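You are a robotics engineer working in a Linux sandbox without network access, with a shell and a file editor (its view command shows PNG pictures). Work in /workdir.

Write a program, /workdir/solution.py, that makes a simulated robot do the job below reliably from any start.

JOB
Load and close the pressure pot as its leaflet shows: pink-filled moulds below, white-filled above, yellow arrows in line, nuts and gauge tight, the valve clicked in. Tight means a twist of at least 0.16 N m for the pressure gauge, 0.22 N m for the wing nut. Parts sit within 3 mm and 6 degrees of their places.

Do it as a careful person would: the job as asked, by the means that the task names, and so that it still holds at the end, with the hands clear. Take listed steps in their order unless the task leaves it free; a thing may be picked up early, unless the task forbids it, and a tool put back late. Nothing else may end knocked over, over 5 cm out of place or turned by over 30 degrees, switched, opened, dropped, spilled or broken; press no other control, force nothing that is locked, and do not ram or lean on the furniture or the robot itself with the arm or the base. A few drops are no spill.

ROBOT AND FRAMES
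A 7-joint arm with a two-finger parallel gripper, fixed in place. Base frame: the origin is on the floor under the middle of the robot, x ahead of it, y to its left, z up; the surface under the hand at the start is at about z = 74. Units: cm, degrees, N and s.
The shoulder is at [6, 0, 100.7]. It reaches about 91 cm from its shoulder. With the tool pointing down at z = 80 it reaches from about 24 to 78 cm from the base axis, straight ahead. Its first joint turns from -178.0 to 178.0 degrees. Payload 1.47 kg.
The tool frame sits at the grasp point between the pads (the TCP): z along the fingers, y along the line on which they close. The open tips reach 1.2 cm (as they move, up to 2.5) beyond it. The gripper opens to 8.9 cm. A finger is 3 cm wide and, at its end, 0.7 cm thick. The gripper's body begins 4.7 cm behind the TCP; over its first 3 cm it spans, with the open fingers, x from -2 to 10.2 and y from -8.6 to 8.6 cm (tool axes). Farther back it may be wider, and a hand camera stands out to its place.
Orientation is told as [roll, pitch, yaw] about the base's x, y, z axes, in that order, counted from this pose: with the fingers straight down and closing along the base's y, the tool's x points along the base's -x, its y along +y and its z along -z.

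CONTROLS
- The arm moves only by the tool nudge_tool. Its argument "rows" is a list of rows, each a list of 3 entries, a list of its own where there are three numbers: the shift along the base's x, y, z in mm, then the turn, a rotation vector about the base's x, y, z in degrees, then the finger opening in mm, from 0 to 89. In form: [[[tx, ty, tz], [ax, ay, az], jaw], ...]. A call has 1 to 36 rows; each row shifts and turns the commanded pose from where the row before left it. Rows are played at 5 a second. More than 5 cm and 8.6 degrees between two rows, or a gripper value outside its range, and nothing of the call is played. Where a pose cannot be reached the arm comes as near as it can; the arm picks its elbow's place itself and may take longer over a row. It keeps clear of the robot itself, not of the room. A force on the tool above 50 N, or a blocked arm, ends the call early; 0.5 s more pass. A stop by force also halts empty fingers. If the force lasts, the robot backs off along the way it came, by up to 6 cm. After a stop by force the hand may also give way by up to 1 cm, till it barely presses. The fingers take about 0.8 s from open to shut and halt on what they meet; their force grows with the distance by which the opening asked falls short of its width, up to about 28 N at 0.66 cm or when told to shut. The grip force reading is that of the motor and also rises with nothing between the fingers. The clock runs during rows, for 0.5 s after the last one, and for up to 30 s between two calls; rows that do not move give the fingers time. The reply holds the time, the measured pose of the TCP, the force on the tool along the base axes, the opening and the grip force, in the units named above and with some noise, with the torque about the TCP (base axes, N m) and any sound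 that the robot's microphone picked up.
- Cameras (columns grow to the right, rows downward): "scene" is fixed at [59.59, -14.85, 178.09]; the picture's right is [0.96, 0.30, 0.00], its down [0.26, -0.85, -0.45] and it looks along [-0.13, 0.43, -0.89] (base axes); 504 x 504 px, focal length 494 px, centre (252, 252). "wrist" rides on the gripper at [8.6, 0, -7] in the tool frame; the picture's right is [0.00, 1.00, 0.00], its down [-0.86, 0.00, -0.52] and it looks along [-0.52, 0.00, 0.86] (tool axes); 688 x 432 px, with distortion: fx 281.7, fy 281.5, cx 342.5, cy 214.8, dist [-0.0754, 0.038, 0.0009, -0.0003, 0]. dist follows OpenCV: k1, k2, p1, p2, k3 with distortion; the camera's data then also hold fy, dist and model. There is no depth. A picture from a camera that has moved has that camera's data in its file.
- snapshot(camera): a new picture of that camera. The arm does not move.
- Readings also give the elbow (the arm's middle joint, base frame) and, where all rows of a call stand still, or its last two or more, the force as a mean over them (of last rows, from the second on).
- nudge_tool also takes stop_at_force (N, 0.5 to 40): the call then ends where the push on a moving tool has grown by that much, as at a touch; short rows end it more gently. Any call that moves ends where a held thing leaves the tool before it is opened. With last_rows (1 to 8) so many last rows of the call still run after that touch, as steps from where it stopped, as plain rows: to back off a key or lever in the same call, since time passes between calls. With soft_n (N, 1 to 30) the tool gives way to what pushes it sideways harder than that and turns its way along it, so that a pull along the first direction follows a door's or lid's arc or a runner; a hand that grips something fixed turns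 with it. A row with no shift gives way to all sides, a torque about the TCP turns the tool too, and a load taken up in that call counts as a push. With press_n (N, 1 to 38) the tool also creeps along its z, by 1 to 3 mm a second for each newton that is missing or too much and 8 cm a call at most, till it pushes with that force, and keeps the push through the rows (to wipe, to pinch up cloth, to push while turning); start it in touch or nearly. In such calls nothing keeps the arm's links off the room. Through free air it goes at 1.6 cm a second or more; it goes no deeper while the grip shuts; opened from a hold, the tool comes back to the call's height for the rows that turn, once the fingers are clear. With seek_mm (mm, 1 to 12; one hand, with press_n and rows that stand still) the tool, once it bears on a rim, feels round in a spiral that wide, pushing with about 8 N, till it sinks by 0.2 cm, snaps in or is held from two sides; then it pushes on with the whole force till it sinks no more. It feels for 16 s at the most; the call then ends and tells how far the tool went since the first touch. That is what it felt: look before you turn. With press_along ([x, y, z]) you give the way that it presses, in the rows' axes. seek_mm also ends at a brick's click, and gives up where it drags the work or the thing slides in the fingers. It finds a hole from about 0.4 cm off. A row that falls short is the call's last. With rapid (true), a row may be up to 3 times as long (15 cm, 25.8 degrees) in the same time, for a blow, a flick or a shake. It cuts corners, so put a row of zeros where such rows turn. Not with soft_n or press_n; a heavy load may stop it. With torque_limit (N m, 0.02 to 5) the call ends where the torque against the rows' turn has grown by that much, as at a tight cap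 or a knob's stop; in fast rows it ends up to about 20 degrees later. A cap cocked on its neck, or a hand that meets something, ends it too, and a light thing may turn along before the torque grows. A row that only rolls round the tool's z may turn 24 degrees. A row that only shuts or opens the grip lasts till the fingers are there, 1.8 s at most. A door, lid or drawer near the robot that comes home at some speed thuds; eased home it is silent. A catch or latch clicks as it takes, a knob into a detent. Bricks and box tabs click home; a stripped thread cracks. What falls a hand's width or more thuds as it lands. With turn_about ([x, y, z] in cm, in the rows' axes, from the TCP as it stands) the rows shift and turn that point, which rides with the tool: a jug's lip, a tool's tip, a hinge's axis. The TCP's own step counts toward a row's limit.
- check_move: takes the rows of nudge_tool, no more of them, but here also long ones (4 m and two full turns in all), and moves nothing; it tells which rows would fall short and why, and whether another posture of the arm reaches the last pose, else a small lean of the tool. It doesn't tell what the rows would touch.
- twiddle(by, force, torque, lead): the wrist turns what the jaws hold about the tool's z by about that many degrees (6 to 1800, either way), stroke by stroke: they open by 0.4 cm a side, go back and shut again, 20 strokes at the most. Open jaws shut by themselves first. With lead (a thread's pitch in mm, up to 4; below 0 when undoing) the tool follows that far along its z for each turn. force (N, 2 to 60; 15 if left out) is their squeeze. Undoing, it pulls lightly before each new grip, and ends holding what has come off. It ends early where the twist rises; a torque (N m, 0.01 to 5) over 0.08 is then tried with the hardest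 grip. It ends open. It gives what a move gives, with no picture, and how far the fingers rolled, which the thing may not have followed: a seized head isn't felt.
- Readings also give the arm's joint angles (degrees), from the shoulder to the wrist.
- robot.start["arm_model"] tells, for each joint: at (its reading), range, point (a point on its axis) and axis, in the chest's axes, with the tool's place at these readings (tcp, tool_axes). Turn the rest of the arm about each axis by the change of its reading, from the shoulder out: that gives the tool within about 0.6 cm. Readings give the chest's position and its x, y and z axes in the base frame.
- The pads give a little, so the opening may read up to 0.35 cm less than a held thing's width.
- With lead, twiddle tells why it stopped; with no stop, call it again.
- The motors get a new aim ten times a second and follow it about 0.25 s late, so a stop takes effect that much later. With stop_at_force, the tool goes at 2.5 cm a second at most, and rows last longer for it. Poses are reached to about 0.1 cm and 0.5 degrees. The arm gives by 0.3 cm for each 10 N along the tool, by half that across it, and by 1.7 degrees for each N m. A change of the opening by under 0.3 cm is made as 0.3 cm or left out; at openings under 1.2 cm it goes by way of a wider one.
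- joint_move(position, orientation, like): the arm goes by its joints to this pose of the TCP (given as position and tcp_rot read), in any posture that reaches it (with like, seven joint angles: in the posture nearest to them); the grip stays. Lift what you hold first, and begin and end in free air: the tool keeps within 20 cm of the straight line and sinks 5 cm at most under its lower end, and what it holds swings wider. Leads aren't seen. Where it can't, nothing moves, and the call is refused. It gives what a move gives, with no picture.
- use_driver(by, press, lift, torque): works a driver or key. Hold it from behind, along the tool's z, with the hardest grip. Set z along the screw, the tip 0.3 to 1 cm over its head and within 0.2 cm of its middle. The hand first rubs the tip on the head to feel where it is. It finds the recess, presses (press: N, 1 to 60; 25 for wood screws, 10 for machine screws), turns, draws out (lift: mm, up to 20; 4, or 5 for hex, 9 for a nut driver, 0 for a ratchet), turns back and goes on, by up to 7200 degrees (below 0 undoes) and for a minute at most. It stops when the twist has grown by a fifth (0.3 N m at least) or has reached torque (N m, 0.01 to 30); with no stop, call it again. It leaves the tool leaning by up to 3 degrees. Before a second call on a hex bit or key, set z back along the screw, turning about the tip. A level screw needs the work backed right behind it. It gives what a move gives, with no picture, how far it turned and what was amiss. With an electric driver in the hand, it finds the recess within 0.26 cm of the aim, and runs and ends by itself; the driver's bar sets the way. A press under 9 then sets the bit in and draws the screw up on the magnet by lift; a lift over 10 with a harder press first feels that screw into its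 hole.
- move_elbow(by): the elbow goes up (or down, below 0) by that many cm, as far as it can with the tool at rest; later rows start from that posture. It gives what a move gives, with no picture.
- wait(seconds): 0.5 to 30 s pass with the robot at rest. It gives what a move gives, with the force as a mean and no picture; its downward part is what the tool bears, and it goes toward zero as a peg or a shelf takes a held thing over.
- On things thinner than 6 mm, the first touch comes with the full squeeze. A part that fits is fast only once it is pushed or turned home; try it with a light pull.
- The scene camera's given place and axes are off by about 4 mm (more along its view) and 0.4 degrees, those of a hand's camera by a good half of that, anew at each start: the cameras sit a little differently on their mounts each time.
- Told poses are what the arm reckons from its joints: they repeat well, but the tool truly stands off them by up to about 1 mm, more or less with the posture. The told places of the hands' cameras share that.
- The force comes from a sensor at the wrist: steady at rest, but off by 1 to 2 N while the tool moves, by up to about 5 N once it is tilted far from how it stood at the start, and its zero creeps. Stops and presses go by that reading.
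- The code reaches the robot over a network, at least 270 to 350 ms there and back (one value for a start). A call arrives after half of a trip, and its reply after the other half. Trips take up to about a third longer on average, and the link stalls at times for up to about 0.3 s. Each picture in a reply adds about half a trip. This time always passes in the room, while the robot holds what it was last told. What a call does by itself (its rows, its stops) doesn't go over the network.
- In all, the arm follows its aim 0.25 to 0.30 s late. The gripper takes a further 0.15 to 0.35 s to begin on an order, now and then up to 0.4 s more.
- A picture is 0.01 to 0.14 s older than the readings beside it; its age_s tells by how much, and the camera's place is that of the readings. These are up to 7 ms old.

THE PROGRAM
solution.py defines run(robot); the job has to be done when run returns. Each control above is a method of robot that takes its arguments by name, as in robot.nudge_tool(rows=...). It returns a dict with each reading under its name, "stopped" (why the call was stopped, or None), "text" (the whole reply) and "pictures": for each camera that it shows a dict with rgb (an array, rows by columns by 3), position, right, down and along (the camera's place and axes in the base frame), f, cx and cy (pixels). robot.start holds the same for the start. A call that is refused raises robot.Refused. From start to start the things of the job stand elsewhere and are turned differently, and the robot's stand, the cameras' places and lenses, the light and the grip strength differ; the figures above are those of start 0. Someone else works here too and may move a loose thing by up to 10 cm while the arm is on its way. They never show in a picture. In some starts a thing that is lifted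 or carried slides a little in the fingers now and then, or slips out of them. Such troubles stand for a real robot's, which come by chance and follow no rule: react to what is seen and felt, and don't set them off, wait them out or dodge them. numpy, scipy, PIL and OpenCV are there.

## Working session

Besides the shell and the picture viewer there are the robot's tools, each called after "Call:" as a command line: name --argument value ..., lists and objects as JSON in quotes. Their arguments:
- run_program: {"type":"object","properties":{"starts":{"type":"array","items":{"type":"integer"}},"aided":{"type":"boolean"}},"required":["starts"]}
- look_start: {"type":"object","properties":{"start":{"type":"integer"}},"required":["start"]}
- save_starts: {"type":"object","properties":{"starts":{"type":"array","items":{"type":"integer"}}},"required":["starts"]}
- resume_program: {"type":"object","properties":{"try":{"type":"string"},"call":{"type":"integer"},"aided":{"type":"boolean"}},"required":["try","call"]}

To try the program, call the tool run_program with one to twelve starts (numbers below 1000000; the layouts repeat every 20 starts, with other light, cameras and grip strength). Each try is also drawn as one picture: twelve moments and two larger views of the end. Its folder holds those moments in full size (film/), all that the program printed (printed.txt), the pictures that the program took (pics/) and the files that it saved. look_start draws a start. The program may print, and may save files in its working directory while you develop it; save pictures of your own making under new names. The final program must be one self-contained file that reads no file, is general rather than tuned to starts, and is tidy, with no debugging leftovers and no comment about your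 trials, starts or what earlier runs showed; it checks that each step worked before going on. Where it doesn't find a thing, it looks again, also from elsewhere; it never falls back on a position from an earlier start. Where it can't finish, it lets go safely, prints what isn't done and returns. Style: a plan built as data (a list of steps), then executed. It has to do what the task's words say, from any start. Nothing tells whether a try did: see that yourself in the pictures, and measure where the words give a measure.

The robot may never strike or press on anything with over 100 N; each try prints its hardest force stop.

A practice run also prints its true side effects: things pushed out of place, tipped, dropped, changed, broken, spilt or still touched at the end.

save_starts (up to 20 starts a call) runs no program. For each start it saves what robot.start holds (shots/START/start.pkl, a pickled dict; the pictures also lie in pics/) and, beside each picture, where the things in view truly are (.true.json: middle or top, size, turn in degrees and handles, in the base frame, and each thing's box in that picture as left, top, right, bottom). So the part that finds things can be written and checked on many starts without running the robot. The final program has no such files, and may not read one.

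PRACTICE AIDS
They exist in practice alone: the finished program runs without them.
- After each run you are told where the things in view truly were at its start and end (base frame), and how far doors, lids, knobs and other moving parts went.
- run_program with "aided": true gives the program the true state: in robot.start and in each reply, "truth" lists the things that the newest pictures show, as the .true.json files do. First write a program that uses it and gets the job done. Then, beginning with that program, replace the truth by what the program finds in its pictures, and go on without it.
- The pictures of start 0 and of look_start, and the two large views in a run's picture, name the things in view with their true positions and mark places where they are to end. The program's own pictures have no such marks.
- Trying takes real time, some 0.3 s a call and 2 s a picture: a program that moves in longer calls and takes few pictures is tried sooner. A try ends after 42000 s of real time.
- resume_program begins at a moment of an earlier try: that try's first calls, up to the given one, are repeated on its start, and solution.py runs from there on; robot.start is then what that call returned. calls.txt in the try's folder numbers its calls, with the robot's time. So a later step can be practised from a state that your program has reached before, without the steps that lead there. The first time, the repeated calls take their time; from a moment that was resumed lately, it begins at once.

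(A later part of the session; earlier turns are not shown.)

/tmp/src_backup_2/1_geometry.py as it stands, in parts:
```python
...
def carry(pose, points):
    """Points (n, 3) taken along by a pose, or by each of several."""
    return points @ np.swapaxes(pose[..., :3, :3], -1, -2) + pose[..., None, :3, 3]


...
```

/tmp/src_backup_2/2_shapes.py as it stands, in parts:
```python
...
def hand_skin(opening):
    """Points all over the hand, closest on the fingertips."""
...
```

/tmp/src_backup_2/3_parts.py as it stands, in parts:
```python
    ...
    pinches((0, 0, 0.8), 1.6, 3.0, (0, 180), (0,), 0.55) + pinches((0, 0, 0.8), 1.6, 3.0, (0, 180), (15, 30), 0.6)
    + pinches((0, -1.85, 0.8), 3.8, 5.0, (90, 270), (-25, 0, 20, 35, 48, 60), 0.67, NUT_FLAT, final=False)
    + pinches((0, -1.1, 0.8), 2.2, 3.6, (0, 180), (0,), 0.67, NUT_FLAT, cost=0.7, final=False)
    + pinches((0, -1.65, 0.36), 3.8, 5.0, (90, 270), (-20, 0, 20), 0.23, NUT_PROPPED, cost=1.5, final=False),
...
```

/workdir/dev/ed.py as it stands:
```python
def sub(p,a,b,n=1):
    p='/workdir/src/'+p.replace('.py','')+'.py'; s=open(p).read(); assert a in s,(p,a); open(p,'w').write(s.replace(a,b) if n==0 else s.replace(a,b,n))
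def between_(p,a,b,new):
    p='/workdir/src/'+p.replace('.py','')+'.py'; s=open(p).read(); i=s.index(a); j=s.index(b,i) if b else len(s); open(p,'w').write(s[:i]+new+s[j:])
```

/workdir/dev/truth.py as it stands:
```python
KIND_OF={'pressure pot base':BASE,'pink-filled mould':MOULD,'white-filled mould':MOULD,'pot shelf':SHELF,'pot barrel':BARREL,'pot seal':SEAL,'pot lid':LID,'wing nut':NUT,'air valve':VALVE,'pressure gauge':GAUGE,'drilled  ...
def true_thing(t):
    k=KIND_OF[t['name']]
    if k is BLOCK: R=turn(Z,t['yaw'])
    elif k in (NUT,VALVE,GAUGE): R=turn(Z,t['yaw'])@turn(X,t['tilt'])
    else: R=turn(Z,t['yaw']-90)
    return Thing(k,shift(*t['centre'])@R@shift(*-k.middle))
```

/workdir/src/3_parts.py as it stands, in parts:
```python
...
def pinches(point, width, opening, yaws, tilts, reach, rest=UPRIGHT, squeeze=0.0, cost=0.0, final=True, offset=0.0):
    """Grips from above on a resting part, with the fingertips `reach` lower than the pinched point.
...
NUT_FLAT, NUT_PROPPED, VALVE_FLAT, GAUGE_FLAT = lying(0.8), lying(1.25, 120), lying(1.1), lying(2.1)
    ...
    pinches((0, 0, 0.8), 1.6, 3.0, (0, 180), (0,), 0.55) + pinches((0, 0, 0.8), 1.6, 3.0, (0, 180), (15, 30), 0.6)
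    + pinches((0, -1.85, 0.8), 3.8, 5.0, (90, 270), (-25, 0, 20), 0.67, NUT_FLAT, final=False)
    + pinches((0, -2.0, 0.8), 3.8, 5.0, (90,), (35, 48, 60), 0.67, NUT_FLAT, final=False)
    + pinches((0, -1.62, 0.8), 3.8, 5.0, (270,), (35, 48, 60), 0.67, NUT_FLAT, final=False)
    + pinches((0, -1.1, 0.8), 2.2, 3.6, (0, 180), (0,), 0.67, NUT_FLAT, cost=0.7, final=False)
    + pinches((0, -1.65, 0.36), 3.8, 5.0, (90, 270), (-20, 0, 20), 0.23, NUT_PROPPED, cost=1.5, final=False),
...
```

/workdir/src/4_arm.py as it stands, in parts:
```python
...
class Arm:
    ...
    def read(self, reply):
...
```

```bash
cd /workdir && sed -n 125,141p src/2_shapes.py; cat dev/plan.py; cat > /tmp/q.py <<'E'
for y in (-1.85,-1.75,-1.7,-1.62):
  s=''
  for tilt in (60,61,62,63,64):
    g=pinches((0,y,0.8),3.8,5.0,(270,),(tilt,),0.67,NUT_FLAT)[0]; H=hand_skin(5.0)
    a=carry(NUT_FLAT@g.pose,H); b=carry(g.pose,H); far=H[:,2]<-3
    s+=' | %d: lie %.2f body %.2f up %.2f'%(tilt,a[:,2].min(),a[far,2].min(),b[:,2].min())
  print(y,s)
E
dev/v < /tmp/q.py
```

```text
BODY = [Solid(oval(2.6, 5.0), -7.0, -4.6), Solid(oval(3.4, 5.2), -11.0, -7.0), Solid(circle(4.3), -21.0, -11.0),
        Solid(rectangle(-5.5, -2.5, 1.8), -12.0, -8.0), Solid(rectangle(3.0, 9.5, 1.5), -12.5, -9.5),
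        Solid(rectangle(-1.4, 1.4, 1.3), -2.8, 0.2, frame=CAMERA)]


@lru_cache(None)
def hand_skin(opening):
    """Points all over the hand, closest on the fingertips."""
    fingers = finger_solids(opening)
    points = skin_of(fingers[4:] + BODY, 0.8)
    points = points[np.unique(np.round(points / 0.9), axis=0, return_index=True)[1]]
    return np.vstack([skin_of(fingers[:4], 0.6), points])


exec(open('dev/truth.py').read())
import os
class FA: pass
def layout(s):
    TH=[true_thing(t) for t in T.truth(s)]
    base=[t for t in TH if t.kind is BASE][0]
    if os.path.exists(f'dev/leaf{s}.pkl'): lp=pickle.load(open(f'dev/leaf{s}.pkl','rb'))
    else:
        az=45 if heading(base.middle-[6,0,0])>30 else 0; lp=shift(*place_of(base.pose))@turn(Z,az)@shift(15,0,0)
    return TH+[Thing(LEAFLET,lp)],base
SE=[(MOULD,(3.3,0,1.72)),(MOULD,(-3.3,0,1.72)),(SHELF,(0,0,1.72)),(MOULD,(3.3,0,4.72)),(MOULD,(-3.3,0,4.72)),(BARREL,(0,0,1.15)),(SEAL,(0,0,7.95)),(LID,(0,0,9.05))]+[(NUT,(x,y,10.4)) for x,y in STUDS]+[(VALVE,(0,4.6,10.4)),(GAUGE,(0,-4.6,10.4))]
for s in STARTS:
    t0=time.time(); a=FA(); a.chain=Chain(T.load(s)); pl=Planner(Mover(a)); TH,base=layout(s)
    P=np.vstack([carry(t.pose,t.kind.rough_skin) for t in TH]); table=cv2.convexHull(P[P[:,2]<76,:2].astype(np.float32)); out=[]
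    for k,p in SE:
        t=[t for t in TH if t.kind is k and not t.seat][0]; rel=Relief([o for o in TH if o is not t]); o=k.name[0]
        for i in range(5):
            c=pl.next_carry(t,base.pose@shift(*p)@turn(Z,np.arange(0,360,15 if k is NUT else k.period or 15)),rel,table)
            if i==0: o+='%.0f'%c.cost if np.isfinite(c.cost) else '!!!'
            if not np.isfinite(c.cost): break
            tl=[angle_between((q@c.grip.pose)[:3,2],-Z) for q in (t.pose,c.goal)]
            if max(tl)>1 or i or not c.final: o+=':%.0f'%tl[0]+('>%.0f'%tl[1] if abs(tl[0]-tl[1])>3 else '')
            t.pose=c.goal
            if c.final: break
        t.pose=base.pose@shift(p[0],p[1],p[2]-(.8 if k is NUT else 0)); t.seat=1; out.append(o)
    print(s,'%.0fs'%(time.time()-t0),' '.join(out))
-1.85  | 60: lie 0.20 body 2.24 up 0.25 | 61: lie 0.20 body 2.05 up 0.28 | 62: lie 0.20 body 1.86 up 0.32 | 63: lie 0.20 body 1.67 up 0.36 | 64: lie 0.19 body 1.48 up 0.39
-1.75  | 60: lie 0.20 body 2.24 up 0.15 | 61: lie 0.20 body 2.05 up 0.18 | 62: lie 0.20 body 1.86 up 0.22 | 63: lie 0.20 body 1.67 up 0.26 | 64: lie 0.19 body 1.48 up 0.29
-1.7  | 60: lie 0.20 body 2.24 up 0.10 | 61: lie 0.20 body 2.05 up 0.13 | 62: lie 0.20 body 1.86 up 0.17 | 63: lie 0.20 body 1.67 up 0.21 | 64: lie 0.19 body 1.48 up 0.24
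-1.62  | 60: lie 0.20 body 2.24 up 0.02 | 61: lie 0.20 body 2.05 up 0.05 | 62: lie 0.20 body 1.86 up 0.09 | 63: lie 0.20 body 1.67 up 0.13 | 64: lie 0.19 body 1.48 up 0.16
```

```bash
cd /workdir && cat > /tmp/e.py <<'E'
exec(open('/workdir/dev/ed.py').read())
sub('3_parts',"""    + pinches((0, -1.85, 0.8), 3.8, 5.0, (90, 270), (-25, 0, 20), 0.67, NUT_FLAT, final=False)
    + pinches((0, -2.0, 0.8), 3.8, 5.0, (90,), (35, 48, 60), 0.67, NUT_FLAT, final=False)
    + pinches((0, -1.62, 0.8), 3.8, 5.0, (270,), (35, 48, 60), 0.67, NUT_FLAT, final=False)
""","""    + pinches((0, -1.85, 0.8), 3.8, 5.0, (90, 270), (-25, 0, 20, 35, 48, 60), 0.67, NUT_FLAT, final=False)
""")
E
python3 /tmp/e.py; (echo "STARTS=range(0,20,2)"; cat dev/plan.py) | dev/v | sed 's/m.*w\([0-9]*:.*w.*w.*w\)/\1/' > /tmp/p_old.txt; sed -i 's/pinches((0, -1.85, 0.8), 3.8, 5.0, (90, 270), (-25, 0, 20, 35, 48, 60), 0.67, NUT_FLAT, final=False)/pinches((0, -1.85, 0.8), 3.8, 5.0, (90, 270), (-25, 0, 20, 35, 48), 0.67, NUT_FLAT, final=False)\n    + pinches((0, -1.95, 0.8), 3.8, 5.0, (90,), (60,), 0.67, NUT_FLAT, final=False)\n    + pinches((0, -1.72, 0.8), 3.8, 5.0, (270,), (62,), 0.67, NUT_FLAT, final=False)/' src/3_parts.py;  (echo "STARTS=range(0,20,2)"; cat dev/plan.py) | dev/v > /tmp/p_new.txt; cat /tmp/p_old.txt; echo; cat /tmp/p_new.txt
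```

```text
0 6s 14:0:60>30:15 w14:20:60>30:0 w14:0:60>30:0 w4:20:60>30:0 v7:53>38 g4
2 5s 14:0:60>30:0 w10:60>30:0 w18:50:60>30:0 w14:0:60>30:0 v8:53>38 g4:30
4 4s 11:60>30:0 w10:60>30:0 w12:60>30:0 w11:60>30:0 v8:53>38 g4
6 6s 10:60>30:0 w15:20:60>30:0 w15:0:60>30:0 w14:0:60>30:0 v5:20:1:52>38 g4
8 5s 11:60>30:0 w14:0:60>30:15 w11:60>30:0 w14:0:60>30:15 v12:20:52>38 g4
10 5s 14:0:60>30:0 w14:0:60>30:0 w15:20:60>30:0 w14:0:60>30:0 v13:35:52>38 g4
12 5s 14:0:60>30:0 w14:0:60>30:0 w14:0:60>30:0 w14:0:60>30:0 v8:53>38 g4
14 5s 11:60>30:0 w14:0:60>30:0 w15:20:60>30:0 w13:0:60>30:0 v7:53>38 g4:30
16 5s 10:60>30:0 w14:0:60>30:15 w14:0:60>30:0 w15:0:60>30:0 v8:53>38 g4
18 4s 11:60>30:0 w11:60>30:0 w14:0:60>30:0 w11:60>30:0 v8:53>38 g4

0 6s m7 m7 s3 m7 m7 b4 s5 l3 w14:0:62>28:15 w15:20:62>28:0 w14:0:62>28:0 w4:20:62>28:0 v7:53>38 g4
2 5s m7 m6 s4 m7 m7 b4 s4 l3 w14:0:62>28:0 w10:62>28:0 w18:50:62>28:0 w14:0:62>28:0 v8:53>38 g4:30
4 4s m7 m7 s3 m7 m7 b4 s5 l4 w11:62>28:0 w10:62>28:0 w12:62>28:0 w11:62>28:0 v8:53>38 g4
6 6s m7 m7 s3 m7 m8 b4 s4 l3 w10:62>28:0 w15:20:62>28:0 w15:0:62>28:0 w14:0:62>28:0 v5:20:1:52>38 g4
8 4s m7 m6 s3 m7 m7 b4 s4 l3 w11:62>28:0 w14:0:62>28:15 w12:62>28:0 w14:0:62>28:15 v12:20:52>38 g4
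10 5s m7 m6 s3 m7 m7 b4 s4 l3 w14:0:62>28:0 w14:0:62>28:0 w15:20:62>28:0 w15:0:62>28:0 v13:35:52>38 g4
12 5s m7 m6 s3 m7 m8 b4 s4 l3 w14:0:62>28:0 w14:0:62>28:0 w14:0:62>28:0 w14:0:62>28:0 v8:53>38 g4
14 5s m6 m6 s3 m7 m7 b4 s4 l3 w11:62>28:0 w14:0:62>28:0 w15:20:62>28:0 w14:0:62>28:0 v7:53>38 g4:30
16 5s m7 m7 s3 m7 m7 b4 s4 l3 w10:62>28:0 w14:0:62>28:15 w14:0:62>28:0 w16:0:62>28:0 v8:53>38 g4
18 5s m6 m7 s4 m7 m7 b4 s4 l3 w11:62>28:0 w11:62>28:0 w14:0:62>28:0 w11:62>28:0 v8:53>38 g4
```

```bash
cd /workdir && cat dev/slips.py | head -40; for s in 260 281 259; do echo == $s; grep "TROUBLE\|^STEP" runs/028_start$s/log.txt | cut -c1-75 | uniq -c | awk '{$1=$1};1' | tr '\n' ';' | sed 's/1 STEP/\nSTEP/g; s/1 !! TROUBLE//g; s/stopped in row [0-9]*: //g; s/the held thing left the tool[^;]*;[^;]*;/LEFT;/g' | grep -v "mb[0-9]*;$" | cut -c1-700; done
```

```text
exec(open('/workdir/dev/meta.py').read())
import os
for d in sorted(sum([glob.glob(f'/workdir/runs/{p}*') for p in RUNS],[])):
    M=pickle.load(open(d+'/meta.pkl','rb')); C=M['calls']; ks=sorted(C); L=open(d+'/log.txt').read().split('\n')
    for i,l in enumerate(L):
        if 'slipped out' not in l: continue
        name=l.split('the ')[1].split(' slipped')[0]; n=int([x for x in L[:i] if x.startswith('   c')][-1].split()[0][1:]); step=[x for x in L[:i] if x.startswith('STEP')][-1].split()[1]
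        o=C[n][2]; p=np.array(o['position']); land=None
        before=[m for m in sorted(M['pics']) if m<n][-1]
        for m in [m for m in sorted(M['pics']) if m>n][:12]:
            c=[t for t in M['pics'][m]['truth'] if KIND_OF.get(t['name']) and KIND_OF[t['name']].name==name and not any(length(np.array(t['centre'])-u['centre'])<.3 for q in M['pics'] if q<n-0 and q>n-60 for u in M['pics'][q]['truth'] if u['name']==t['name'] and name in('wing nut','mould'))]
            if c: land=min(c,key=lambda t:length((np.array(t['centre'])-p)[:2])); break
        print(d.split('/')[-1],step,name,'c%d'%n,C[n][0][:5],p.round(0),'->',land and (land['centre'],'tilt',land['tilt'],'d%.1f'%length((np.array(land['centre'])-p)[:2])))
== 260

STEP 11 put a wing nut on its stud call 237 t510 cpu47 mb262; LEFT; the wing nut slipped out; LEFT; the wing nut slipped out; LEFT; the wing nut slipped out; the fingers did not get hold of the wing nut; LEFT; the wing nut slipped out; LEFT; the wing nut slipped out;
STEP 12 run the wing nut down call 438 t931 cpu113 mb283; the force on the tool passed its limit at 64 N;
STEP 13 put a wing nut on its stud call 503 t1071 cpu114 mb283; LEFT; the wing nut slipped out; LEFT; the wing nut slipped out; the fingers did not get hold of the wing nut; LEFT; the wing nut slipped out;
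STEP 15 put a wing nut on its stud call 798 t1680 cpu169 mb283;2 !! TROUBLE the wing nut does not come to lie so that it can be fitted; LEFT; the wing nut slipped out;5 !! TROUBLE the fingers did not get hold of the wing nut;
== 281

STEP 9 put the seal on the barrel call 199 t442 cpu41 mb253; LEFT; the seal slipped out;
STEP 11 put a wing nut on its stud call 277 t587 cpu51 mb253; the wing nut slipped out; LEFT; the wing nut slipped out; LEFT; the wing nut slipped out; LEFT; the wing nut slipped out;2 !! TROUBLE the wing nut does not come to lie so that it can be fitted; LEFT; the wing nut slipped out; the force on the tool changed by as much as wa;
== 259

STEP 11 put a wing nut on its stud call 243 t519 cpu49 mb268; LEFT; the wing nut slipped out;
STEP 13 put a wing nut on its stud call 419 t927 cpu76 mb270; LEFT; the wing nut slipped out;
STEP 15 put a wing nut on its stud call 571 t1267 cpu96 mb270;2 !! TROUBLE the wing nut does not come to lie so that it can be fitted; the fingers did not get hold of the wing nut;
STEP 17 put a wing nut on its stud call 1234 t2707 cpu195 mb275; LEFT; the wing nut slipped out;3 !! TROUBLE the wing nut does not come to lie so that it can be fitted; LEFT; the wing nut slipped out;3 !! TROUBLE the fingers did not get hold of the wing nut;
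```

```bash
cd /workdir && for s in 260 281 259; do echo == $s; awk '/^STEP/{st=$2} /= next_carry/{g=$0} /^   c/{p2=p1;p1=c;c=$0} /slipped out|did not get hold/{print st, substr(g,14), "|", substr(c,4,95), "|", substr($0,12,22)}' runs/028_start$s/log.txt | sed -E 's/[{][^}]*[}]//; s/F\(.*Tz[-0-9.]*//' ; done
```

```text
== 260
11  cost1.3 w3.8 final0 tilt 20>20 | c254 542s nudge 5r (0.0 0.0 -76.2) 0° j0  > (63.00 18.46 85.83) F(-0.4 0.7 | the wing nut slipped o
11  cost0.4 w3.8 final0 tilt 0>0 | c282 602s joint  > (60.23 17.41 86.02)  w0.00 the held thing left the t | the wing nut slipped o
11  cost4.2 w1.6 final1 tilt 15>15 | c326 690s nudge 7r (0.0 0.0 111.4) 0° j0  > (79.33 4.73 89.51)  w0.00 st | the wing nut slipped o
11  cost3.7 w0.0 final0 tilt 0>0 | c344 731s nudge 10r (0.1 -0.2 -14.3) 0° j48  > (76.65 6.93 77.07) F(-1.1 0. | the fingers did not ge
11  cost0.6 w3.8 final0 tilt 0>0 | c373 793s joint  > (73.19 11.77 86.51)  w0.00 the held thing left the too | the wing nut slipped o
11  cost0.4 w3.8 final0 tilt 0>0 | c401 856s joint  > (61.49 17.62 86.11)  w1.85 the held thing left the t | the wing nut slipped o
13  cost0.3 w3.8 final0 tilt 1>1 | c542 1152s nudge 5r (0.0 0.0 74.8) 0° j0  > (62.24 17.22 84.75)  w1.45 s | the wing nut slipped o
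13  cost0.3 w3.8 final0 tilt 0>0 | c570 1211s nudge 5r (0.0 0.0 75.2) 0° j0  > (60.93 22.14 85.13)  w1.35 s | the wing nut slipped o
13  cost3.3 w0.0 final0 tilt 0>0 | c589 1254s nudge 11r (0.3 0.3 -15.1) 1° j48  > (59.00 21.09 76.95) F(-0.8 1 | the fingers did not ge
13  cost0.3 w3.8 final0 tilt 0>0 | c711 1503s nudge 5r (0.0 0.0 -79.4) 0° j0  > (61.28 17.74 81.55) F(-1.1 0. | the wing nut slipped o
15  cost0.3 w3.8 final0 tilt 0>0 | c1376 2840s nudge 5r (0.0 0.0 75.3) 0° j0  > (61.33 17.64 84.35)  w0.00 s | the wing nut slipped o
15  cost3.3 w0.0 final0 tilt 0>0 | c1394 2878s nudge 9r (0.2 -0.7 -12.5) 1° j48  > (58.99 15.83 77.23) F(-0.8  | the fingers did not ge
15  cost3.3 w0.0 final0 tilt 0>0 | c1413 2919s nudge 9r (-0.1 0.3 -12.4) 0° j48  > (58.92 15.88 77.18) F(-0.7  | the fingers did not ge
15  cost3.3 w0.0 final0 tilt 0>0 | c1432 2958s nudge 8r (-0.7 -0.3 -10.6) 0° j48  > (58.93 15.87 77.23) F(-0.9 | the fingers did not ge
15  cost3.3 w0.0 final0 tilt 0>0 | c1451 2999s nudge 8r (0.3 0.6 -10.8) 0° j48  > (58.94 15.99 77.23) F(-1.3 0 | the fingers did not ge
15  cost3.3 w0.0 final0 tilt 0>0 | c1470 3040s nudge 8r (0.2 -0.2 -11.9) 0° j48  > (58.93 15.95 77.21) F(-1.0  | the fingers did not ge
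15  cost3.3 w0.0 final0 tilt 0>0 | c1476 3052s joint  > (46.74 50.35 103.01)  w8.85   | e fingers did not get 
== 281
9  cost4.4 w1.4 final1 tilt 0>0 | c214 472s joint  > (50.95 44.45 90.45)  w0.00 the held thing left the to | the seal slipped out
11  cost0.3 w3.8 final0 tilt 0>0 | c314 670s nudge 6r (0.0 0.0 20.0) 0° j0  > (42.32 40.57 78.47) F(0.1 0.0 0. | the wing nut slipped o
11  cost0.3 w3.8 final0 tilt 0>0 | c411 870s nudge 5r (0.0 0.0 74.8) 0° j0  > (42.46 40.58 83.87)  w0.00 stop | the wing nut slipped o
11  cost1.8 w3.8 final0 tilt 0>0 | c438 926s nudge 5r (0.0 0.0 75.0) 0° j0  > (44.56 43.12 85.94)  w0.00 sto | the wing nut slipped o
11  cost0.3 w3.8 final0 tilt 0>0 | c536 1130s nudge 4r (0.0 0.0 55.3) 0° j0  > (43.51 47.54 84.12)  w0.00 sto | the wing nut slipped o
11  cost0.3 w3.8 final0 tilt 0>0 | c1171 2425s nudge 4r (0.0 0.0 55.2) 0° j0  > (63.26 -13.84 83.81)  w0.00  | the wing nut slipped o
== 259
11  cost0.3 w3.8 final0 tilt 0>0 | c327 711s nudge 4r (0.0 0.0 55.7) 0° j0  > (8.67 57.81 83.48)  w0.48 stopp | the wing nut slipped o
13  cost0.3 w3.8 final0 tilt 0>0 | c483 1078s nudge 4r (0.0 0.0 -60.2) 0° j0  > (8.70 57.73 77.95) F(-0.2 -0. | the wing nut slipped o
15  cost0.4 w3.8 final0 tilt 0>0 | c1148 2519s wait  > (59.19 10.35 77.46)  w1.67   | the fingers did not ge
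17  cost0.3 w3.8 final0 tilt 0>0 | c1343 2941s nudge 4r (0.0 0.0 55.3) 0° j0  > (8.71 57.62 78.83)  w0.00 st | the wing nut slipped o
17  cost0.3 w3.8 final0 tilt 0>0 | c2187 4759s nudge 4r (0.0 0.0 55.8) 0° j0  > (8.72 57.69 83.99)  w2.21 st | the wing nut slipped o
17  cost3.3 w0.0 final0 tilt 0>0 | c2206 4803s nudge 9r (0.2 -0.3 -13.1) 0° j48  > (14.47 53.27 77.00) F(0.2 1 | the fingers did not ge
17  cost3.3 w0.0 final0 tilt 0>0 | c2225 4847s nudge 10r (-0.4 0.3 -14.8) 0° j48  > (14.48 53.23 76.95) F(-0.2 | the fingers did not ge
17  cost3.3 w0.0 final0 tilt 0>0 | c2244 4889s nudge 10r (-0.6 -0.7 -14.0) 0° j48  > (14.50 53.18 76.94) F(0.2 | the fingers did not ge
17  cost3.3 w0.0 final0 tilt 0>0 | c2250 4902s joint  > (42.73 44.17 103.00)  w8.84   | e fingers did not get 
```

```bash
cd /workdir && awk '/c1376 /{p=1} /c1415 /{p=0} p' runs/028_start260/log.txt | grep -v "joint\|^ > " | sed -E "s/'stop_at_force': /sf/; s/stopped in row ([0-9]+): the force on the tool changed.*/STOPF\1/" | cut -c1-175; echo; awk '/c2187 /{p=1} /c2210 /{p=0} p' runs/028_start259/log.txt | grep -v "joint\|^ > " | sed -E "s/'stop_at_force': /sf/; s/stopped in row ([0-9]+): the force on the tool changed.*/STOPF\1/" | cut -c1-175
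```

```text
   c1376 2840s nudge 5r (0.0 0.0 75.3) 0° j0  > (61.33 17.64 84.35) F(-0.8 0.8 0.6) Tz0.00 w0.00 stopped in row 4: the held thing left the tool; the commanded pose is  stopped
!! TROUBLE stopped in row 4: the held thing left the tool; the commanded pose is now the measured one
!! TROUBLE the wing nut slipped out
   c1377 2842s nudge 4r (0.0 0.0 30.0) 0° j0  > (61.34 17.59 87.35) F(-0.9 0.8 -0.1) Tz-0.01 w0.00  
   c1378 2844s nudge 1r (0.0 0.0 0.0) 0° j89  > (61.33 17.60 87.31) F(-0.9 0.9 0.0) Tz0.00 w8.88  
  fit#369 track_pot lid [1380, 1382] s0.95 n604 d(0.01 0.02 0.00) (0.0 0.0 0.0) err(-0.07 0.03 0.02 0.40)
  fit#370 search_round wing nut [1384, 1386, 1388] s0.39 n668 d(-0.09 0.35 0.00) (0.0 0.0 20.9) err(0.22 0.14 0.29 -7.82)
  fit#371 search_round wing nut [1384, 1386, 1388] s0.16 n666 d(0.14 -0.02 0.00) (0.0 0.0 -0.7) err(-0.74 2.56 0.29 25.87)
  fit#372 search_round wing nut [1384, 1386, 1388] s0.74 n700 d(0.07 0.13 0.00) (-0.2 2.2 3.6) err(-0.11 0.05 0.00 -0.77)
  fit#373 search_round wing nut [1384, 1386, 1388] s0.46 n652 d(0.42 0.17 0.00) (0.1 -0.3 1.1) err(-0.59 -0.04 0.00 3.89)
  fit#374 search_round wing nut [1384, 1386, 1388] s0.42 n679 d(-0.07 0.08 0.00) (0.0 -0.0 -0.8) err(-0.29 0.00 -0.09 -5.19)
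  fit#375 search_round wing nut [1384, 1386, 1388] s0.17 n676 d(0.51 0.13 0.00) (0.0 0.0 -24.8) err(0.32 2.43 -0.09 -50.76)
  fit#376 search_round wing nut [1384, 1386, 1388] s0.07 n626 d(-1.28 -0.24 0.25) (-2.8 0.9 1.1) err(1.83 1.34 0.25 19.83)
  fit#377 search_round wing nut [1384, 1386, 1388] s0.71 n687 d(0.01 0.14 0.32) (7.0 -13.4 4.1) err(-0.17 0.02 -0.11 -0.28)
  fit#378 search_round wing nut [1384, 1386, 1388] s0.76 n632 d(0.09 0.21 0.24) (7.9 -18.9 9.1) err(-0.13 0.02 -0.11 -0.40)
  fit#379 search_round wing nut [1384, 1386, 1388] s0.79 n700 d(0.07 0.06 -0.02) (6.4 1.6 -0.2) err(-0.13 0.03 -0.12 0.12)
  fit#380 search_round wing nut [1384, 1386, 1388] s0.78 n702 d(0.07 -0.07 0.16) (4.5 3.9 -3.7) err(-0.14 0.03 -0.12 -0.02)
  fit#381 search_round wing nut [1384, 1386, 1388] s0.76 n632 d(0.12 0.13 -0.32) (-8.0 -6.9 18.5) err(-0.13 0.02 -0.12 -0.74)
  fit#382 search_round wing nut [1384, 1386, 1388] s0.77 n700 d(0.11 -0.04 -0.09) (3.9 13.6 -12.2) err(-0.13 0.04 -0.12 0.36)
  fit#383 search_round wing nut [1384, 1386, 1388] s0.72 n687 d(0.01 0.10 0.46) (10.0 -27.2 5.4) err(-0.17 0.02 -0.11 0.19)
  fit#384 search_round wing nut [1384, 1386, 1388] s0.78 n702 d(0.18 0.05 0.16) (-3.0 19.1 -2.7) err(-0.14 0.03 -0.12 -0.01)
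  fit#385 search_round wing nut [1384, 1386, 1388] s0.55 n684 d(-0.07 0.18 0.07) (5.9 15.9 -4.5) err(-0.19 0.15 0.07 4.98)
  fit#386 search_round wing nut [1384, 1386, 1388] s0.78 n632 d(0.07 0.04 -0.29) (-9.6 -8.9 12.7) err(-0.13 0.02 -0.11 -0.35)
  fit#387 search_round wing nut [1384, 1386, 1388] s0.54 n682 d(0.07 -0.01 0.31) (8.3 3.8 -7.9) err(-0.21 0.15 0.11 4.30)
  fit#388 search_round wing nut [1384, 1386, 1388] s0.71 n687 d(0.12 0.11 0.48) (13.5 -37.9 11.0) err(-0.17 0.03 -0.11 0.44)
 = search_round True (58.76 16.43 74.87) tilt86 fallen1 true (58.9 16.4 74.8) yaw-82 tilt90
 = locate (58.76 16.43 74.87) pink0.00 err(-0.14 0.03 0.07 -0.01)
 = relocation cost3.3 w0.0 final0 tilt 0>0
 = next_carry cost3.3 w0.0 final0 tilt 0>0
   c1390 2871s nudge 1r (0.0 0.0 0.0) 0° j48  > (58.76 16.45 83.99) F(-0.7 0.4 0.0) Tz-0.01 w4.80  
   c1391 2873s nudge 3r (0.0 0.0 -49.9) 0° j48 {sf12} > (58.72 16.42 78.97) F(-0.9 0.6 0.0) Tz0.00 w4.80  
  fit#389 pick wing nut [1392] s0.63 n233 d(0.13 -0.01 -0.00) (18.6 1.8 0.2) err(-0.01 0.02 0.07 0.09)
   c1393 2876s nudge 3r (2.3 -5.5 -7.5) 18° j48  > (58.93 15.95 78.24) F(-1.0 0.1 0.4) Tz-0.04 w4.80  
   c1394 2878s nudge 9r (0.2 -0.7 -12.5) 1° j48 {sf3} > (58.99 15.83 77.23) F(-0.8 0.5 0.7) Tz-0.03 w4.80 STOPF9
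!! TROUBLE the fingers did not get hold of the wing nut
   c1395 2880s nudge 4r (0.0 0.0 30.0) 0° j48  > (58.97 15.83 80.21) F(-0.5 0.5 0.4) Tz-0.04 w4.80  
   c1396 2882s nudge 4r (0.0 0.0 57.7) 0° j48  > (59.02 15.79 85.95) F(-0.8 0.2 -0.2) Tz-0.05 w4.80  
   c1397 2883s nudge 1r (0.0 0.0 0.0) 0° j89  > (58.98 15.84 86.00) F(-0.9 0.3 0.2) Tz-0.05 w8.88  
  fit#390 track_pot lid [1399, 1401] s0.96 n604 d(-0.00 -0.01 0.00) (0.0 0.0 -0.0) err(-0.07 0.03 0.02 0.37)
  fit#391 search_round wing nut [1403, 1405, 1407] s0.38 n603 d(0.04 0.16 0.00) (0.0 0.0 -15.4) err(0.23 -0.22 0.29 -44.14)
  fit#392 search_round wing nut [1403, 1405, 1407] s0.26 n460 d(0.18 -0.10 0.00) (0.0 0.0 -10.0) err(-12.23 -8.88 0.29 -80.30)
  fit#393 search_round wing nut [1403, 1405, 1407] s0.79 n615 d(-0.01 0.07 0.00) (-0.2 2.2 3.9) err(-0.11 0.03 0.00 -0.52)
  fit#394 search_round wing nut [1403, 1405, 1407] s0.50 n669 d(0.52 0.16 0.00) (-0.9 3.0 10.9) err(-0.42 -0.02 0.00 13.73)
  fit#395 search_round wing nut [1403, 1405, 1407] s0.49 n683 d(-0.07 0.01 0.00) (-0.0 -0.0 2.2) err(-0.22 -0.03 -0.09 -2.25)
  fit#396 search_round wing nut [1403, 1405, 1407] s0.23 n687 d(0.22 0.34 0.00) (-0.0 0.0 -9.0) err(-0.94 -1.36 -0.09 -85.44)
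  fit#397 search_round wing nut [1403, 1405, 1407] s0.77 n613 d(-0.10 -0.01 -0.16) (-16.7 -4.3 0.1) err(-0.11 0.02 -0.09 -0.08)
  fit#398 search_round wing nut [1403, 1405, 1407] s0.78 n613 d(-0.04 0.12 0.26) (3.3 -11.3 9.5) err(-0.11 0.02 -0.08 -0.02)
  fit#399 search_round wing nut [1403, 1405, 1407] s0.79 n611 d(0.02 0.01 -0.11) (3.5 4.4 -0.2) err(-0.11 0.02 -0.08 0.03)
  fit#400 search_round wing nut [1403, 1405, 1407] s0.79 n611 d(0.06 -0.05 -0.06) (3.0 5.9 -4.8) err(-0.11 0.02 -0.08 0.06)
  fit#401 search_round wing nut [1403, 1405, 1407] s0.78 n613 d(-0.02 0.13 0.18) (4.1 -12.8 9.7) err(-0.11 0.02 -0.08 -0.02)
  fit#402 search_round wing nut [1403, 1405, 1407] s0.78 n613 d(0.02 0.10 -0.11) (7.8 -26.9 8.5) err(-0.11 0.02 -0.08 0.00)
  fit#403 search_round wing nut [1403, 1405, 1407] s0.78 n611 d(0.12 -0.04 0.41) (8.6 -35.9 9.3) err(-0.11 0.02 -0.08 0.02)
  fit#404 search_round wing nut [1403, 1405, 1407] s0.61 n689 d(0.01 0.17 0.11) (3.0 18.1 -1.9) err(-0.22 0.10 0.10 2.64)
  fit#405 search_round wing nut [1403, 1405, 1407] s0.77 n630 d(0.03 0.11 -0.09) (6.6 38.3 -12.6) err(-0.09 0.03 -0.06 0.12)
  fit#406 search_round wing nut [1403, 1405, 1407] s0.64 n677 d(0.06 -0.09 0.01) (5.3 14.1 -16.8) err(-0.04 -0.24 -0.51 -0.64)
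  fit#407 search_round wing nut [1403, 1405, 1407] s0.77 n632 d(-0.01 0.13 -0.12) (-10.8 27.1 -3.8) err(-0.09 0.02 -0.06 -0.20)
  fit#408 search_round wing nut [1403, 1405, 1407] s0.44 n542 d(-0.05 0.01 -0.10) (-5.5 -7.1 24.1) err(-0.26 0.10 -0.04 19.56)
  fit#409 search_round wing nut [1403, 1405, 1407] s0.40 n646 d(0.01 -0.07 -0.73) (-4.5 5.0 8.9) err(-0.03 -0.06 -0.47 31.75)
 = search_round True (58.79 16.42 74.83) tilt88 fallen1 true (58.9 16.4 74.8) yaw-82 tilt90
 = locate (58.79 16.42 74.83) pink0.00 err(-0.11 0.02 0.03 0.03)
 = relocation cost3.3 w0.0 final0 tilt 0>0
 = next_carry cost3.3 w0.0 final0 tilt 0>0
   c1409 2911s nudge 1r (0.0 0.0 0.0) 0° j48  > (58.79 16.40 83.96) F(-0.8 0.8 0.2) Tz0.00 w4.80  
   c1410 2914s nudge 4r (0.0 0.0 -50.9) 0° j48 {sf12} > (58.83 16.44 78.90) F(-0.9 0.4 0.0) Tz0.01 w4.80  
  fit#410 pick wing nut [1411] s0.71 n230 d(0.09 -0.00 0.00) (18.0 2.0 -0.0) err(-0.02 0.01 0.03 -0.08)
   c1412 2916s nudge 3r (1.1 -5.7 -7.8) 18° j48  > (58.95 15.84 78.18) F(-0.8 0.6 0.3) Tz-0.03 w4.80  
   c1413 2919s nudge 9r (-0.1 0.3 -12.4) 0° j48 {sf3} > (58.92 15.88 77.18) F(-0.7 0.5 0.4) Tz-0.03 w4.80 STOPF9
!! TROUBLE the fingers did not get hold of the wing nut
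   c1414 2921s nudge 4r (0.0 0.0 30.0) 0° j48  > (58.88 15.86 80.18) F(-0.8 0.6 0.0) Tz-0.04 w4.80  

   c2187 4759s nudge 4r (0.0 0.0 55.8) 0° j0  > (8.72 57.69 83.99) F(0.1 1.7 0.2) Tz-0.02 w2.21 stopped in row 4: the held thing left the tool; the commanded pose is  stopped 
!! TROUBLE stopped in row 4: the held thing left the tool; the commanded pose is now the measured one
!! TROUBLE the wing nut slipped out
   c2188 4760s nudge 1r (0.0 0.0 0.0) 0° j32  > (8.72 57.68 83.97) F(0.1 1.7 0.3) Tz-0.02 w3.20  
   c2189 4762s nudge 4r (0.0 0.0 30.0) 0° j32  > (8.68 57.66 87.04) F(-0.4 1.2 0.0) Tz-0.03 w3.20  
   c2190 4764s nudge 1r (0.0 0.0 0.0) 0° j89  > (8.68 57.67 87.03) F(-0.4 1.2 0.0) Tz-0.02 w8.87  
  fit#252 track_pot lid [2192, 2194] s0.97 n546 d(-0.02 0.00 0.00) (0.0 0.0 0.0) err(0.03 -0.09 0.02 -0.06)
  fit#253 search_round wing nut [2196, 2198, 2200] s0.44 n676 d(0.25 0.23 0.00) (0.0 0.0 0.6) err(-0.05 0.26 0.29 2.13)
  fit#254 search_round wing nut [2196, 2198, 2200] s0.09 n619 d(0.14 0.22 0.00) (0.0 0.0 -0.6) err(-7.77 -4.55 0.29 42.51)
  fit#255 search_round wing nut [2196, 2198, 2200] s0.70 n688 d(-0.04 0.02 0.00) (0.1 0.1 -4.1) err(0.01 -0.15 0.00 -0.85)
  fit#256 search_round wing nut [2196, 2198, 2200] s0.24 n662 d(0.02 0.06 0.00) (-0.7 -0.4 13.9) err(-1.48 -1.29 0.00 -4.50)
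  fit#257 search_round wing nut [2196, 2198, 2200] s0.43 n688 d(0.20 -0.18 0.00) (-0.0 -0.0 6.7) err(0.14 -0.44 -0.09 9.93)
  fit#258 search_round wing nut [2196, 2198, 2200] s0.20 n654 d(-0.48 0.16 0.00) (-0.0 -0.0 9.9) err(1.36 0.16 -0.09 -58.89)
  fit#259 search_round wing nut [2196, 2198, 2200] s0.00 n615 d(-0.01 -0.01 0.01) (-0.0 -0.0 -0.0) err(-6.91 4.22 0.01 32.38)
  fit#260 search_round wing nut [2196, 2198, 2200] s0.74 n688 d(-0.07 -0.13 -0.16) (2.3 -11.7 11.1) err(0.04 -0.18 -0.19 -1.44)
  fit#261 search_round wing nut [2196, 2198, 2200] s0.74 n688 d(-0.02 -0.09 -0.20) (3.2 -12.3 13.3) err(0.04 -0.18 -0.20 -1.35)
  fit#262 search_round wing nut [2196, 2198, 2200] s0.74 n688 d(-0.09 0.11 -0.31) (-16.9 -8.4 -1.8) err(0.04 -0.19 -0.21 -0.82)
  fit#263 search_round wing nut [2196, 2198, 2200] s0.74 n688 d(-0.10 0.12 -0.26) (-19.2 -7.8 -2.1) err(0.04 -0.19 -0.21 -0.81)
  fit#264 search_round wing nut [2196, 2198, 2200] s0.74 n687 d(-0.22 0.12 -0.10) (-15.1 -8.8 -2.9) err(0.04 -0.19 -0.20 -0.90)
  fit#265 search_round wing nut [2196, 2198, 2200] s0.74 n688 d(-0.18 0.22 -0.06) (-12.9 -10.5 -4.6) err(0.04 -0.19 -0.21 -0.83)
  fit#266 search_round wing nut [2196, 2198, 2200] s0.55 n658 d(0.11 0.03 0.43) (-0.1 -24.1 11.9) err(0.20 -0.14 0.06 -3.44)
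  fit#267 search_round wing nut [2196, 2198, 2200] s0.74 n687 d(0.08 -0.04 -0.22) (-4.5 -12.6 4.6) err(0.04 -0.19 -0.20 -1.07)
  fit#268 search_round wing nut [2196, 2198, 2200] s0.74 n687 d(-0.05 0.06 0.04) (-13.0 -15.5 10.0) err(0.04 -0.17 -0.18 -1.54)
  fit#269 search_round wing nut [2196, 2198, 2200] s0.74 n688 d(0.09 -0.03 -0.56) (-13.9 -6.0 -1.9) err(0.04 -0.19 -0.20 -0.82)
  fit#270 search_round wing nut [2196, 2198, 2200] s0.54 n658 d(-0.13 0.18 0.65) (2.8 -22.4 14.2) err(0.21 -0.15 0.09 -3.32)
  fit#271 search_round wing nut [2196, 2198, 2200] s0.73 n684 d(-0.19 0.01 0.19) (0.4 -10.1 13.4) err(0.05 -0.16 -0.16 -2.19)
 = search_round True (14.95 53.54 74.82) tilt91 fallen1 true (14.9 53.7 74.8) yaw40 tilt90
 = locate (14.95 53.54 74.82) pink0.00 err(0.05 -0.16 0.02 -2.19)
 = relocation cost3.3 w0.0 final0 tilt 0>0
 = next_carry cost3.3 w0.0 final0 tilt 0>0
   c2202 4795s nudge 1r (0.0 0.0 0.0) 0° j48  > (14.98 53.53 83.97) F(0.0 1.2 0.0) Tz-0.02 w4.79  
   c2203 4798s nudge 4r (0.0 0.0 -50.8) 0° j48 {sf12} > (14.98 53.52 78.93) F(-0.3 1.4 0.1) Tz-0.02 w4.79  
  fit#272 pick wing nut [2204] s0.81 n236 d(0.02 0.09 0.00) (12.1 -15.3 1.2) err(0.07 -0.07 0.02 -0.96)
   c2205 4800s nudge 3r (-4.7 -2.5 -8.2) 19° j48  > (14.49 53.30 78.11) F(-0.5 1.9 -0.4) Tz-0.09 w4.79  
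   c2206 4803s nudge 9r (0.2 -0.3 -13.1) 0° j48 {sf3} > (14.47 53.27 77.00) F(0.2 1.3 0.8) Tz-0.06 w4.79 STOPF9
!! TROUBLE the fingers did not get hold of the wing nut
   c2207 4805s nudge 4r (0.0 0.0 30.0) 0° j48  > (14.44 53.26 79.95) F(-0.2 1.0 0.1) Tz-0.05 w4.79  
   c2208 4806s nudge 3r (0.0 0.0 40.0) 0° j48  > (14.48 53.32 84.00) F(-0.2 1.9 0.4) Tz-0.10 w4.79  
   c2209 4809s nudge 1r (0.0 0.0 0.0) 0° j89  > (14.47 53.33 83.99) F(-0.2 1.8 0.6) Tz-0.10 w8.87  
```

```bash
cd /workdir && f() { awk -v a="c$2 " -v b="c$3 " 'index($0,a){p=1} index($0,b){p=0} p' runs/028_start$1/log.txt | grep -v "search_round wing\|search_round mo\|search_round bar\|^ > " | sed -E "s/'stop_at_force': /sf/; s/'torque_limit': /tl/; s/stopped in row ([0-9]+): the force on the tool changed.*/STOPF\1/; s/([ (-])0\./\1./g" | cut -c1-170; }; declare -f f > dev/f.sh; grep -n "64 N" runs/028_start260/log.txt | cut -c1-60; f 260 405 452; echo; tail -32 runs/028_start281/log.txt | grep -v "search_round wing" | cut -c1-170 | head -24
```

```text
754:   c442 941s nudge 4r (16.9 24.8 -20.2) 0° j50 {'stop_at
755:!! TROUBLE stopped in row 1: the force on the tool passe
   c405 863s joint  > (48.67 48.64 102.99) F(-.7 .8 -.1) Tz-.04 w8.85  
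   c407 868s joint  > (46.75 50.30 103.04) F(-1.2 -.3 .8) Tz-.09 w8.88  
  fit#180 track_pot lid [406, 408] s0.95 n716 d(-.00 -.01 .00) (.0 .0 -.0) err(-.06 .02 .02 .47)
   c409 871s joint  > (58.66 16.75 88.39) F(-.1 1.1 -.4) Tz-.09 w8.85  
   c411 874s joint  > (64.15 14.81 88.45) F(-1.0 .1 .7) Tz-.02 w8.85  
   c413 878s joint  > (62.04 21.42 88.45) F(-1.0 -.3 .6) Tz-.03 w8.85  
 = search_round True (58.92 19.86 75.09) tilt0 fallen0 true (59.0 19.8 75.1) yaw-55 tilt0
   c415 885s joint  > (55.42 18.53 83.97) F(-.3 1.0 -.1) Tz-.10 w8.85  
   c416 886s nudge 1r (.0 -.0 -15.0) 0° j89 {sf12} > (55.45 18.52 82.51) F(-.5 1.1 .0) Tz-.11 w8.85  
 = locate (58.96 19.86 75.09) pink0.00 err(-.04 .06 -.01 .99)
 = next_carry cost4.1 w1.6 final1 tilt 0>0
   c418 890s nudge 3r (.0 .0 35.0) 0° j89  > (55.40 18.54 86.02) F(-.5 1.3 -.2) Tz-.13 w8.85  
   c419 893s joint  > (58.97 19.83 85.98) F(-.6 -.2 .9) Tz-.02 w8.85  
   c420 894s nudge 1r (.0 .0 .0) 0° j30  > (58.95 19.85 86.00) F(-.6 -.2 .8) Tz-.02 w2.95  
   c421 898s nudge 4r (.0 .0 -63.5) 0° j30 {sf12} > (58.99 19.88 79.63) F(-.9 -.3 .5) Tz-.02 w2.95  
  fit#202 pick wing nut [422] s0.74 n219 d(-.02 -.06 .00) (.0 .0 -.9) err(-.06 -.00 -.01 .13)
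   c423 899s nudge 1r (-.5 -.8 -6.8) 1° j30  > (58.92 19.79 78.95) F(-1.2 -.2 .8) Tz-.02 w2.95  
   c424 902s nudge 8r (.2 .1 -22.0) 0° j30 {sf6} > (58.93 19.74 76.66) F(-1.0 -.2 .8) Tz-.02 w2.95  
   c425 903s nudge 1r (.0 .0 .0) 0° j0  > (58.93 19.73 76.68) F(-1.1 -.4 .9) Tz-.02 w1.60  
   c426 904s wait {'seconds': .5} > (58.93 19.73 76.68) F(-1.2 -.3 .9) Tz-.02 w1.60  
   c427 906s nudge 6r (.0 .0 20.0) 0° j0 {sf4} > (58.91 19.75 78.70) F(-1.2 -.6 .3) Tz-.03 w1.60  
  fit#203 sight wing nut [428] s0.47 n167 d(-.08 -.03 .00) (.5 -.4 .4) err(-.07 -.08 .01 .45)
   c429 910s nudge 7r (.0 .0 112.4) 0° j0  > (58.91 19.76 89.96) F(-1.0 -.3 .2) Tz-.02 w1.60  
   c430 915s joint  > (45.78 58.44 89.96) F(-1.1 -.3 .4) Tz-.03 w1.60  
   c431 917s nudge 1r (.0 .0 -15.9) 0° j0 {sf12} > (45.77 58.42 88.50) F(-1.1 -.6 .2) Tz-.02 w1.60  
  fit#204 sight wing nut [432] s0.73 n168 d(-.12 -.02 -.02) (-.1 -.5 .6) err(-.16 -.09 -.01 .38)
  fit#205 track_pot lid [432] s0.81 n234 d(.02 -.00 .00) (.0 .0 -.0) err(-.05 .02 .02 .43)
   c433 919s nudge 3r (1.3 1.2 -6.7) 0° j0 {sf4} > (45.92 58.55 87.79) F(-.8 -.3 .1) Tz-.02 w1.60  
   c434 921s nudge 8r (-.2 -.1 -10.6) 1° j0 {sf4} > (45.89 58.51 87.32) F(-1.4 -.6 .2) Tz-.02 w1.60 STOPF7
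 = lower .14
   c435 927s nudge 5r (.0 .0 .0) 0° j0 {'press_n': 8, 'seek_mm': 3} > (45.91 58.45 87.10) F(-1.0 .0 1.0) Tz-.04 w1.60 stopped in row 5: it sank and bears again, or is hel
 = feel_in True -.08
   c436 928s nudge 4r (.0 .0 13.3) 0° j0 {sf4} > (45.91 58.44 87.14) F(-1.1 -.2 .4) Tz-.02 w1.60 STOPF3
 = held_fast FAST
   c437 930s nudge 1r (.0 .0 .0) 0° j30  > (45.91 58.45 87.11) F(-1.0 -.2 .5) Tz-.02 w3.00  
   c438 931s nudge 4r (.0 .0 30.2) 0° j30  > (45.89 58.41 90.12) F(-1.0 -.3 .4) Tz-.02 w3.00  
 = confirm off(1.49 -9.61 -1.36)
STEP 12 run the wing nut down call 438 t931 cpu113 mb283
 = fork lean 0 arc 330..590
   c439 933s nudge 3r (-16.9 -24.8 18.4) 0° j30  > (44.17 55.98 91.98) F(-.9 -.2 .7) Tz-.03 w3.00  
   c440 934s nudge 1r (.0 .0 .0) 0° j50  > (44.17 55.99 91.95) F(-.9 -.2 .5) Tz-.02 w5.00  
   c441 939s joint  > (44.06 55.99 91.98) F(-.9 -.3 .4) Tz-.02 w5.00  
   c442 941s nudge 4r (16.9 24.8 -20.2) 0° j50 {sf12} > (44.90 54.30 89.05) F(-.6 .1 1.6) Tz-.02 w5.00 stopped in row 1: the force on the tool passed its limit at 64 N (t
!! TROUBLE stopped in row 1: the force on the tool passed its limit at 64 N (the readings are from after the stop); the commanded pose is now the measured one
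   c443 943s nudge 4r (.0 .0 30.0) 0° j50  > (44.90 54.23 91.95) F(-1.0 -.2 .5) Tz-.02 w5.00  
   c444 945s nudge 1r (.0 .0 .0) 0° j89  > (44.89 54.24 91.98) F(-1.3 -.1 .6) Tz-.02 w8.88  
   c445 947s joint  > (48.69 48.64 102.96) F(-.9 .3 .1) Tz-.03 w8.88  
   c447 951s joint  > (46.74 50.33 102.98) F(-.9 -.7 .8) Tz-.07 w8.88  
  fit#206 track_pot lid [446, 448] s0.94 n657 d(-.02 -.00 .00) (.0 .0 .0) err(-.07 .02 .02 .44)
 = fork lean 0 arc 330..590
   c449 954s joint  > (45.77 58.55 89.97) F(-1.1 -.4 .5) Tz-.01 w8.88  
   c450 956s nudge 1r (.0 .0 .0) 0° j50  > (45.78 58.53 89.96) F(-1.0 -.5 .3) Tz-.02 w5.00  
  fit#207 track_pot lid [451] s0.81 n265 d(.07 -.01 .00) (.0 .0 .1) err(-.01 .01 .02 .58)
 = sight_nut True z85.51 yaw39 err(-.12 .11 .01 1.83) true (45.9 58.4 85.5) yaw-143 tilt0

   c1190 2466s nudge 1r (0.0 0.0 2.4) 0° j48  > (68.57 -22.98 78.53) F(-0.2 0.4 0.1) Tz0.00 w4.80  
   c1191 2468s nudge 1r (0.0 0.0 0.0) 0° j0  > (68.58 -22.98 78.52) F(-0.1 0.3 0.1) Tz0.01 w4.16  
   c1192 2469s wait {'seconds': 0.5} > (68.58 -22.98 78.52) F(-0.1 0.4 0.2) Tz0.01 w4.16  
 > held_fast
   c1193 2471s nudge 6r (0.0 0.0 20.0) 0° j0 {'stop_at_force': 4} > (68.57 -22.99 80.48) F(-0.1 -0.1 -0.4) Tz0.01 w4.16  
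 > set_down
   c1194 2473s nudge 3r (0.0 0.0 34.5) 0° j0  > (68.58 -22.96 83.96) F(0.0 -0.1 -0.6) Tz0.01 w4.16  
   c1195 2476s joint  > (64.03 -13.96 83.99) F(0.2 0.1 -0.6) Tz0.00 w4.16  
   c1196 2480s nudge 4r (0.0 0.0 -63.0) 0° j0 {'stop_at_force': 12} > (64.09 -14.03 78.53) F(0.3 0.2 0.1) Tz0.00 w4.16 stopped in row 4: the force on the tool changed by 
!! TROUBLE stopped in row 4: the force on the tool changed by as much as was asked; the commanded pose now lies on the row's line, as far along as the tool got
 > put_back
 > held_fast
   c1197 2482s nudge 6r (0.0 0.0 20.0) 0° j0 {'stop_at_force': 4} > (64.02 -13.99 80.54) F(0.0 -0.1 -0.6) Tz0.00 w4.16  
 > set_down
   c1198 2483s nudge 3r (0.0 0.0 34.7) 0° j0  > (63.97 -14.02 83.95) F(0.2 0.0 -0.6) Tz0.00 w4.16  
   c1199 2486s joint  > (68.61 -23.08 84.01) F(0.1 0.2 -0.6) Tz0.01 w4.16  
   c1200 2489s nudge 3r (0.0 0.0 -39.8) 0° j0 {'stop_at_force': 12} > (68.61 -23.07 80.02) F(0.0 -0.2 -0.7) Tz0.01 w4.16  
 > lower
   c1201 2490s nudge 3r (-0.1 0.6 -8.0) 0° j0 {'stop_at_force': 4} > (68.59 -22.91 79.21) F(0.0 -0.1 -0.5) Tz0.00 w4.16  
   c1202 2493s nudge 10r (0.1 -1.0 -14.9) 0° j0 {'stop_at_force': 4} > (68.67 -23.04 78.53) F(0.0 0.3 0.2) Tz0.00 w4.16 stopped in row 8: the force on the tool changed by
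 = lower 0.01
 > let_go
   c1203 2494s nudge 1r (0.0 0.0 0.0) 0° j48  > (68.63 -23.02 78.52) F(0.1 0.0 -0.1) Tz0.01 w4.72  
   c1204 2496s nudge 4r (0.0 0.0 30.3) 0° j48  > (68.59 -22.98 81.55) F(0.0 0.2 0.2) Tz0.01 w4.76  
```

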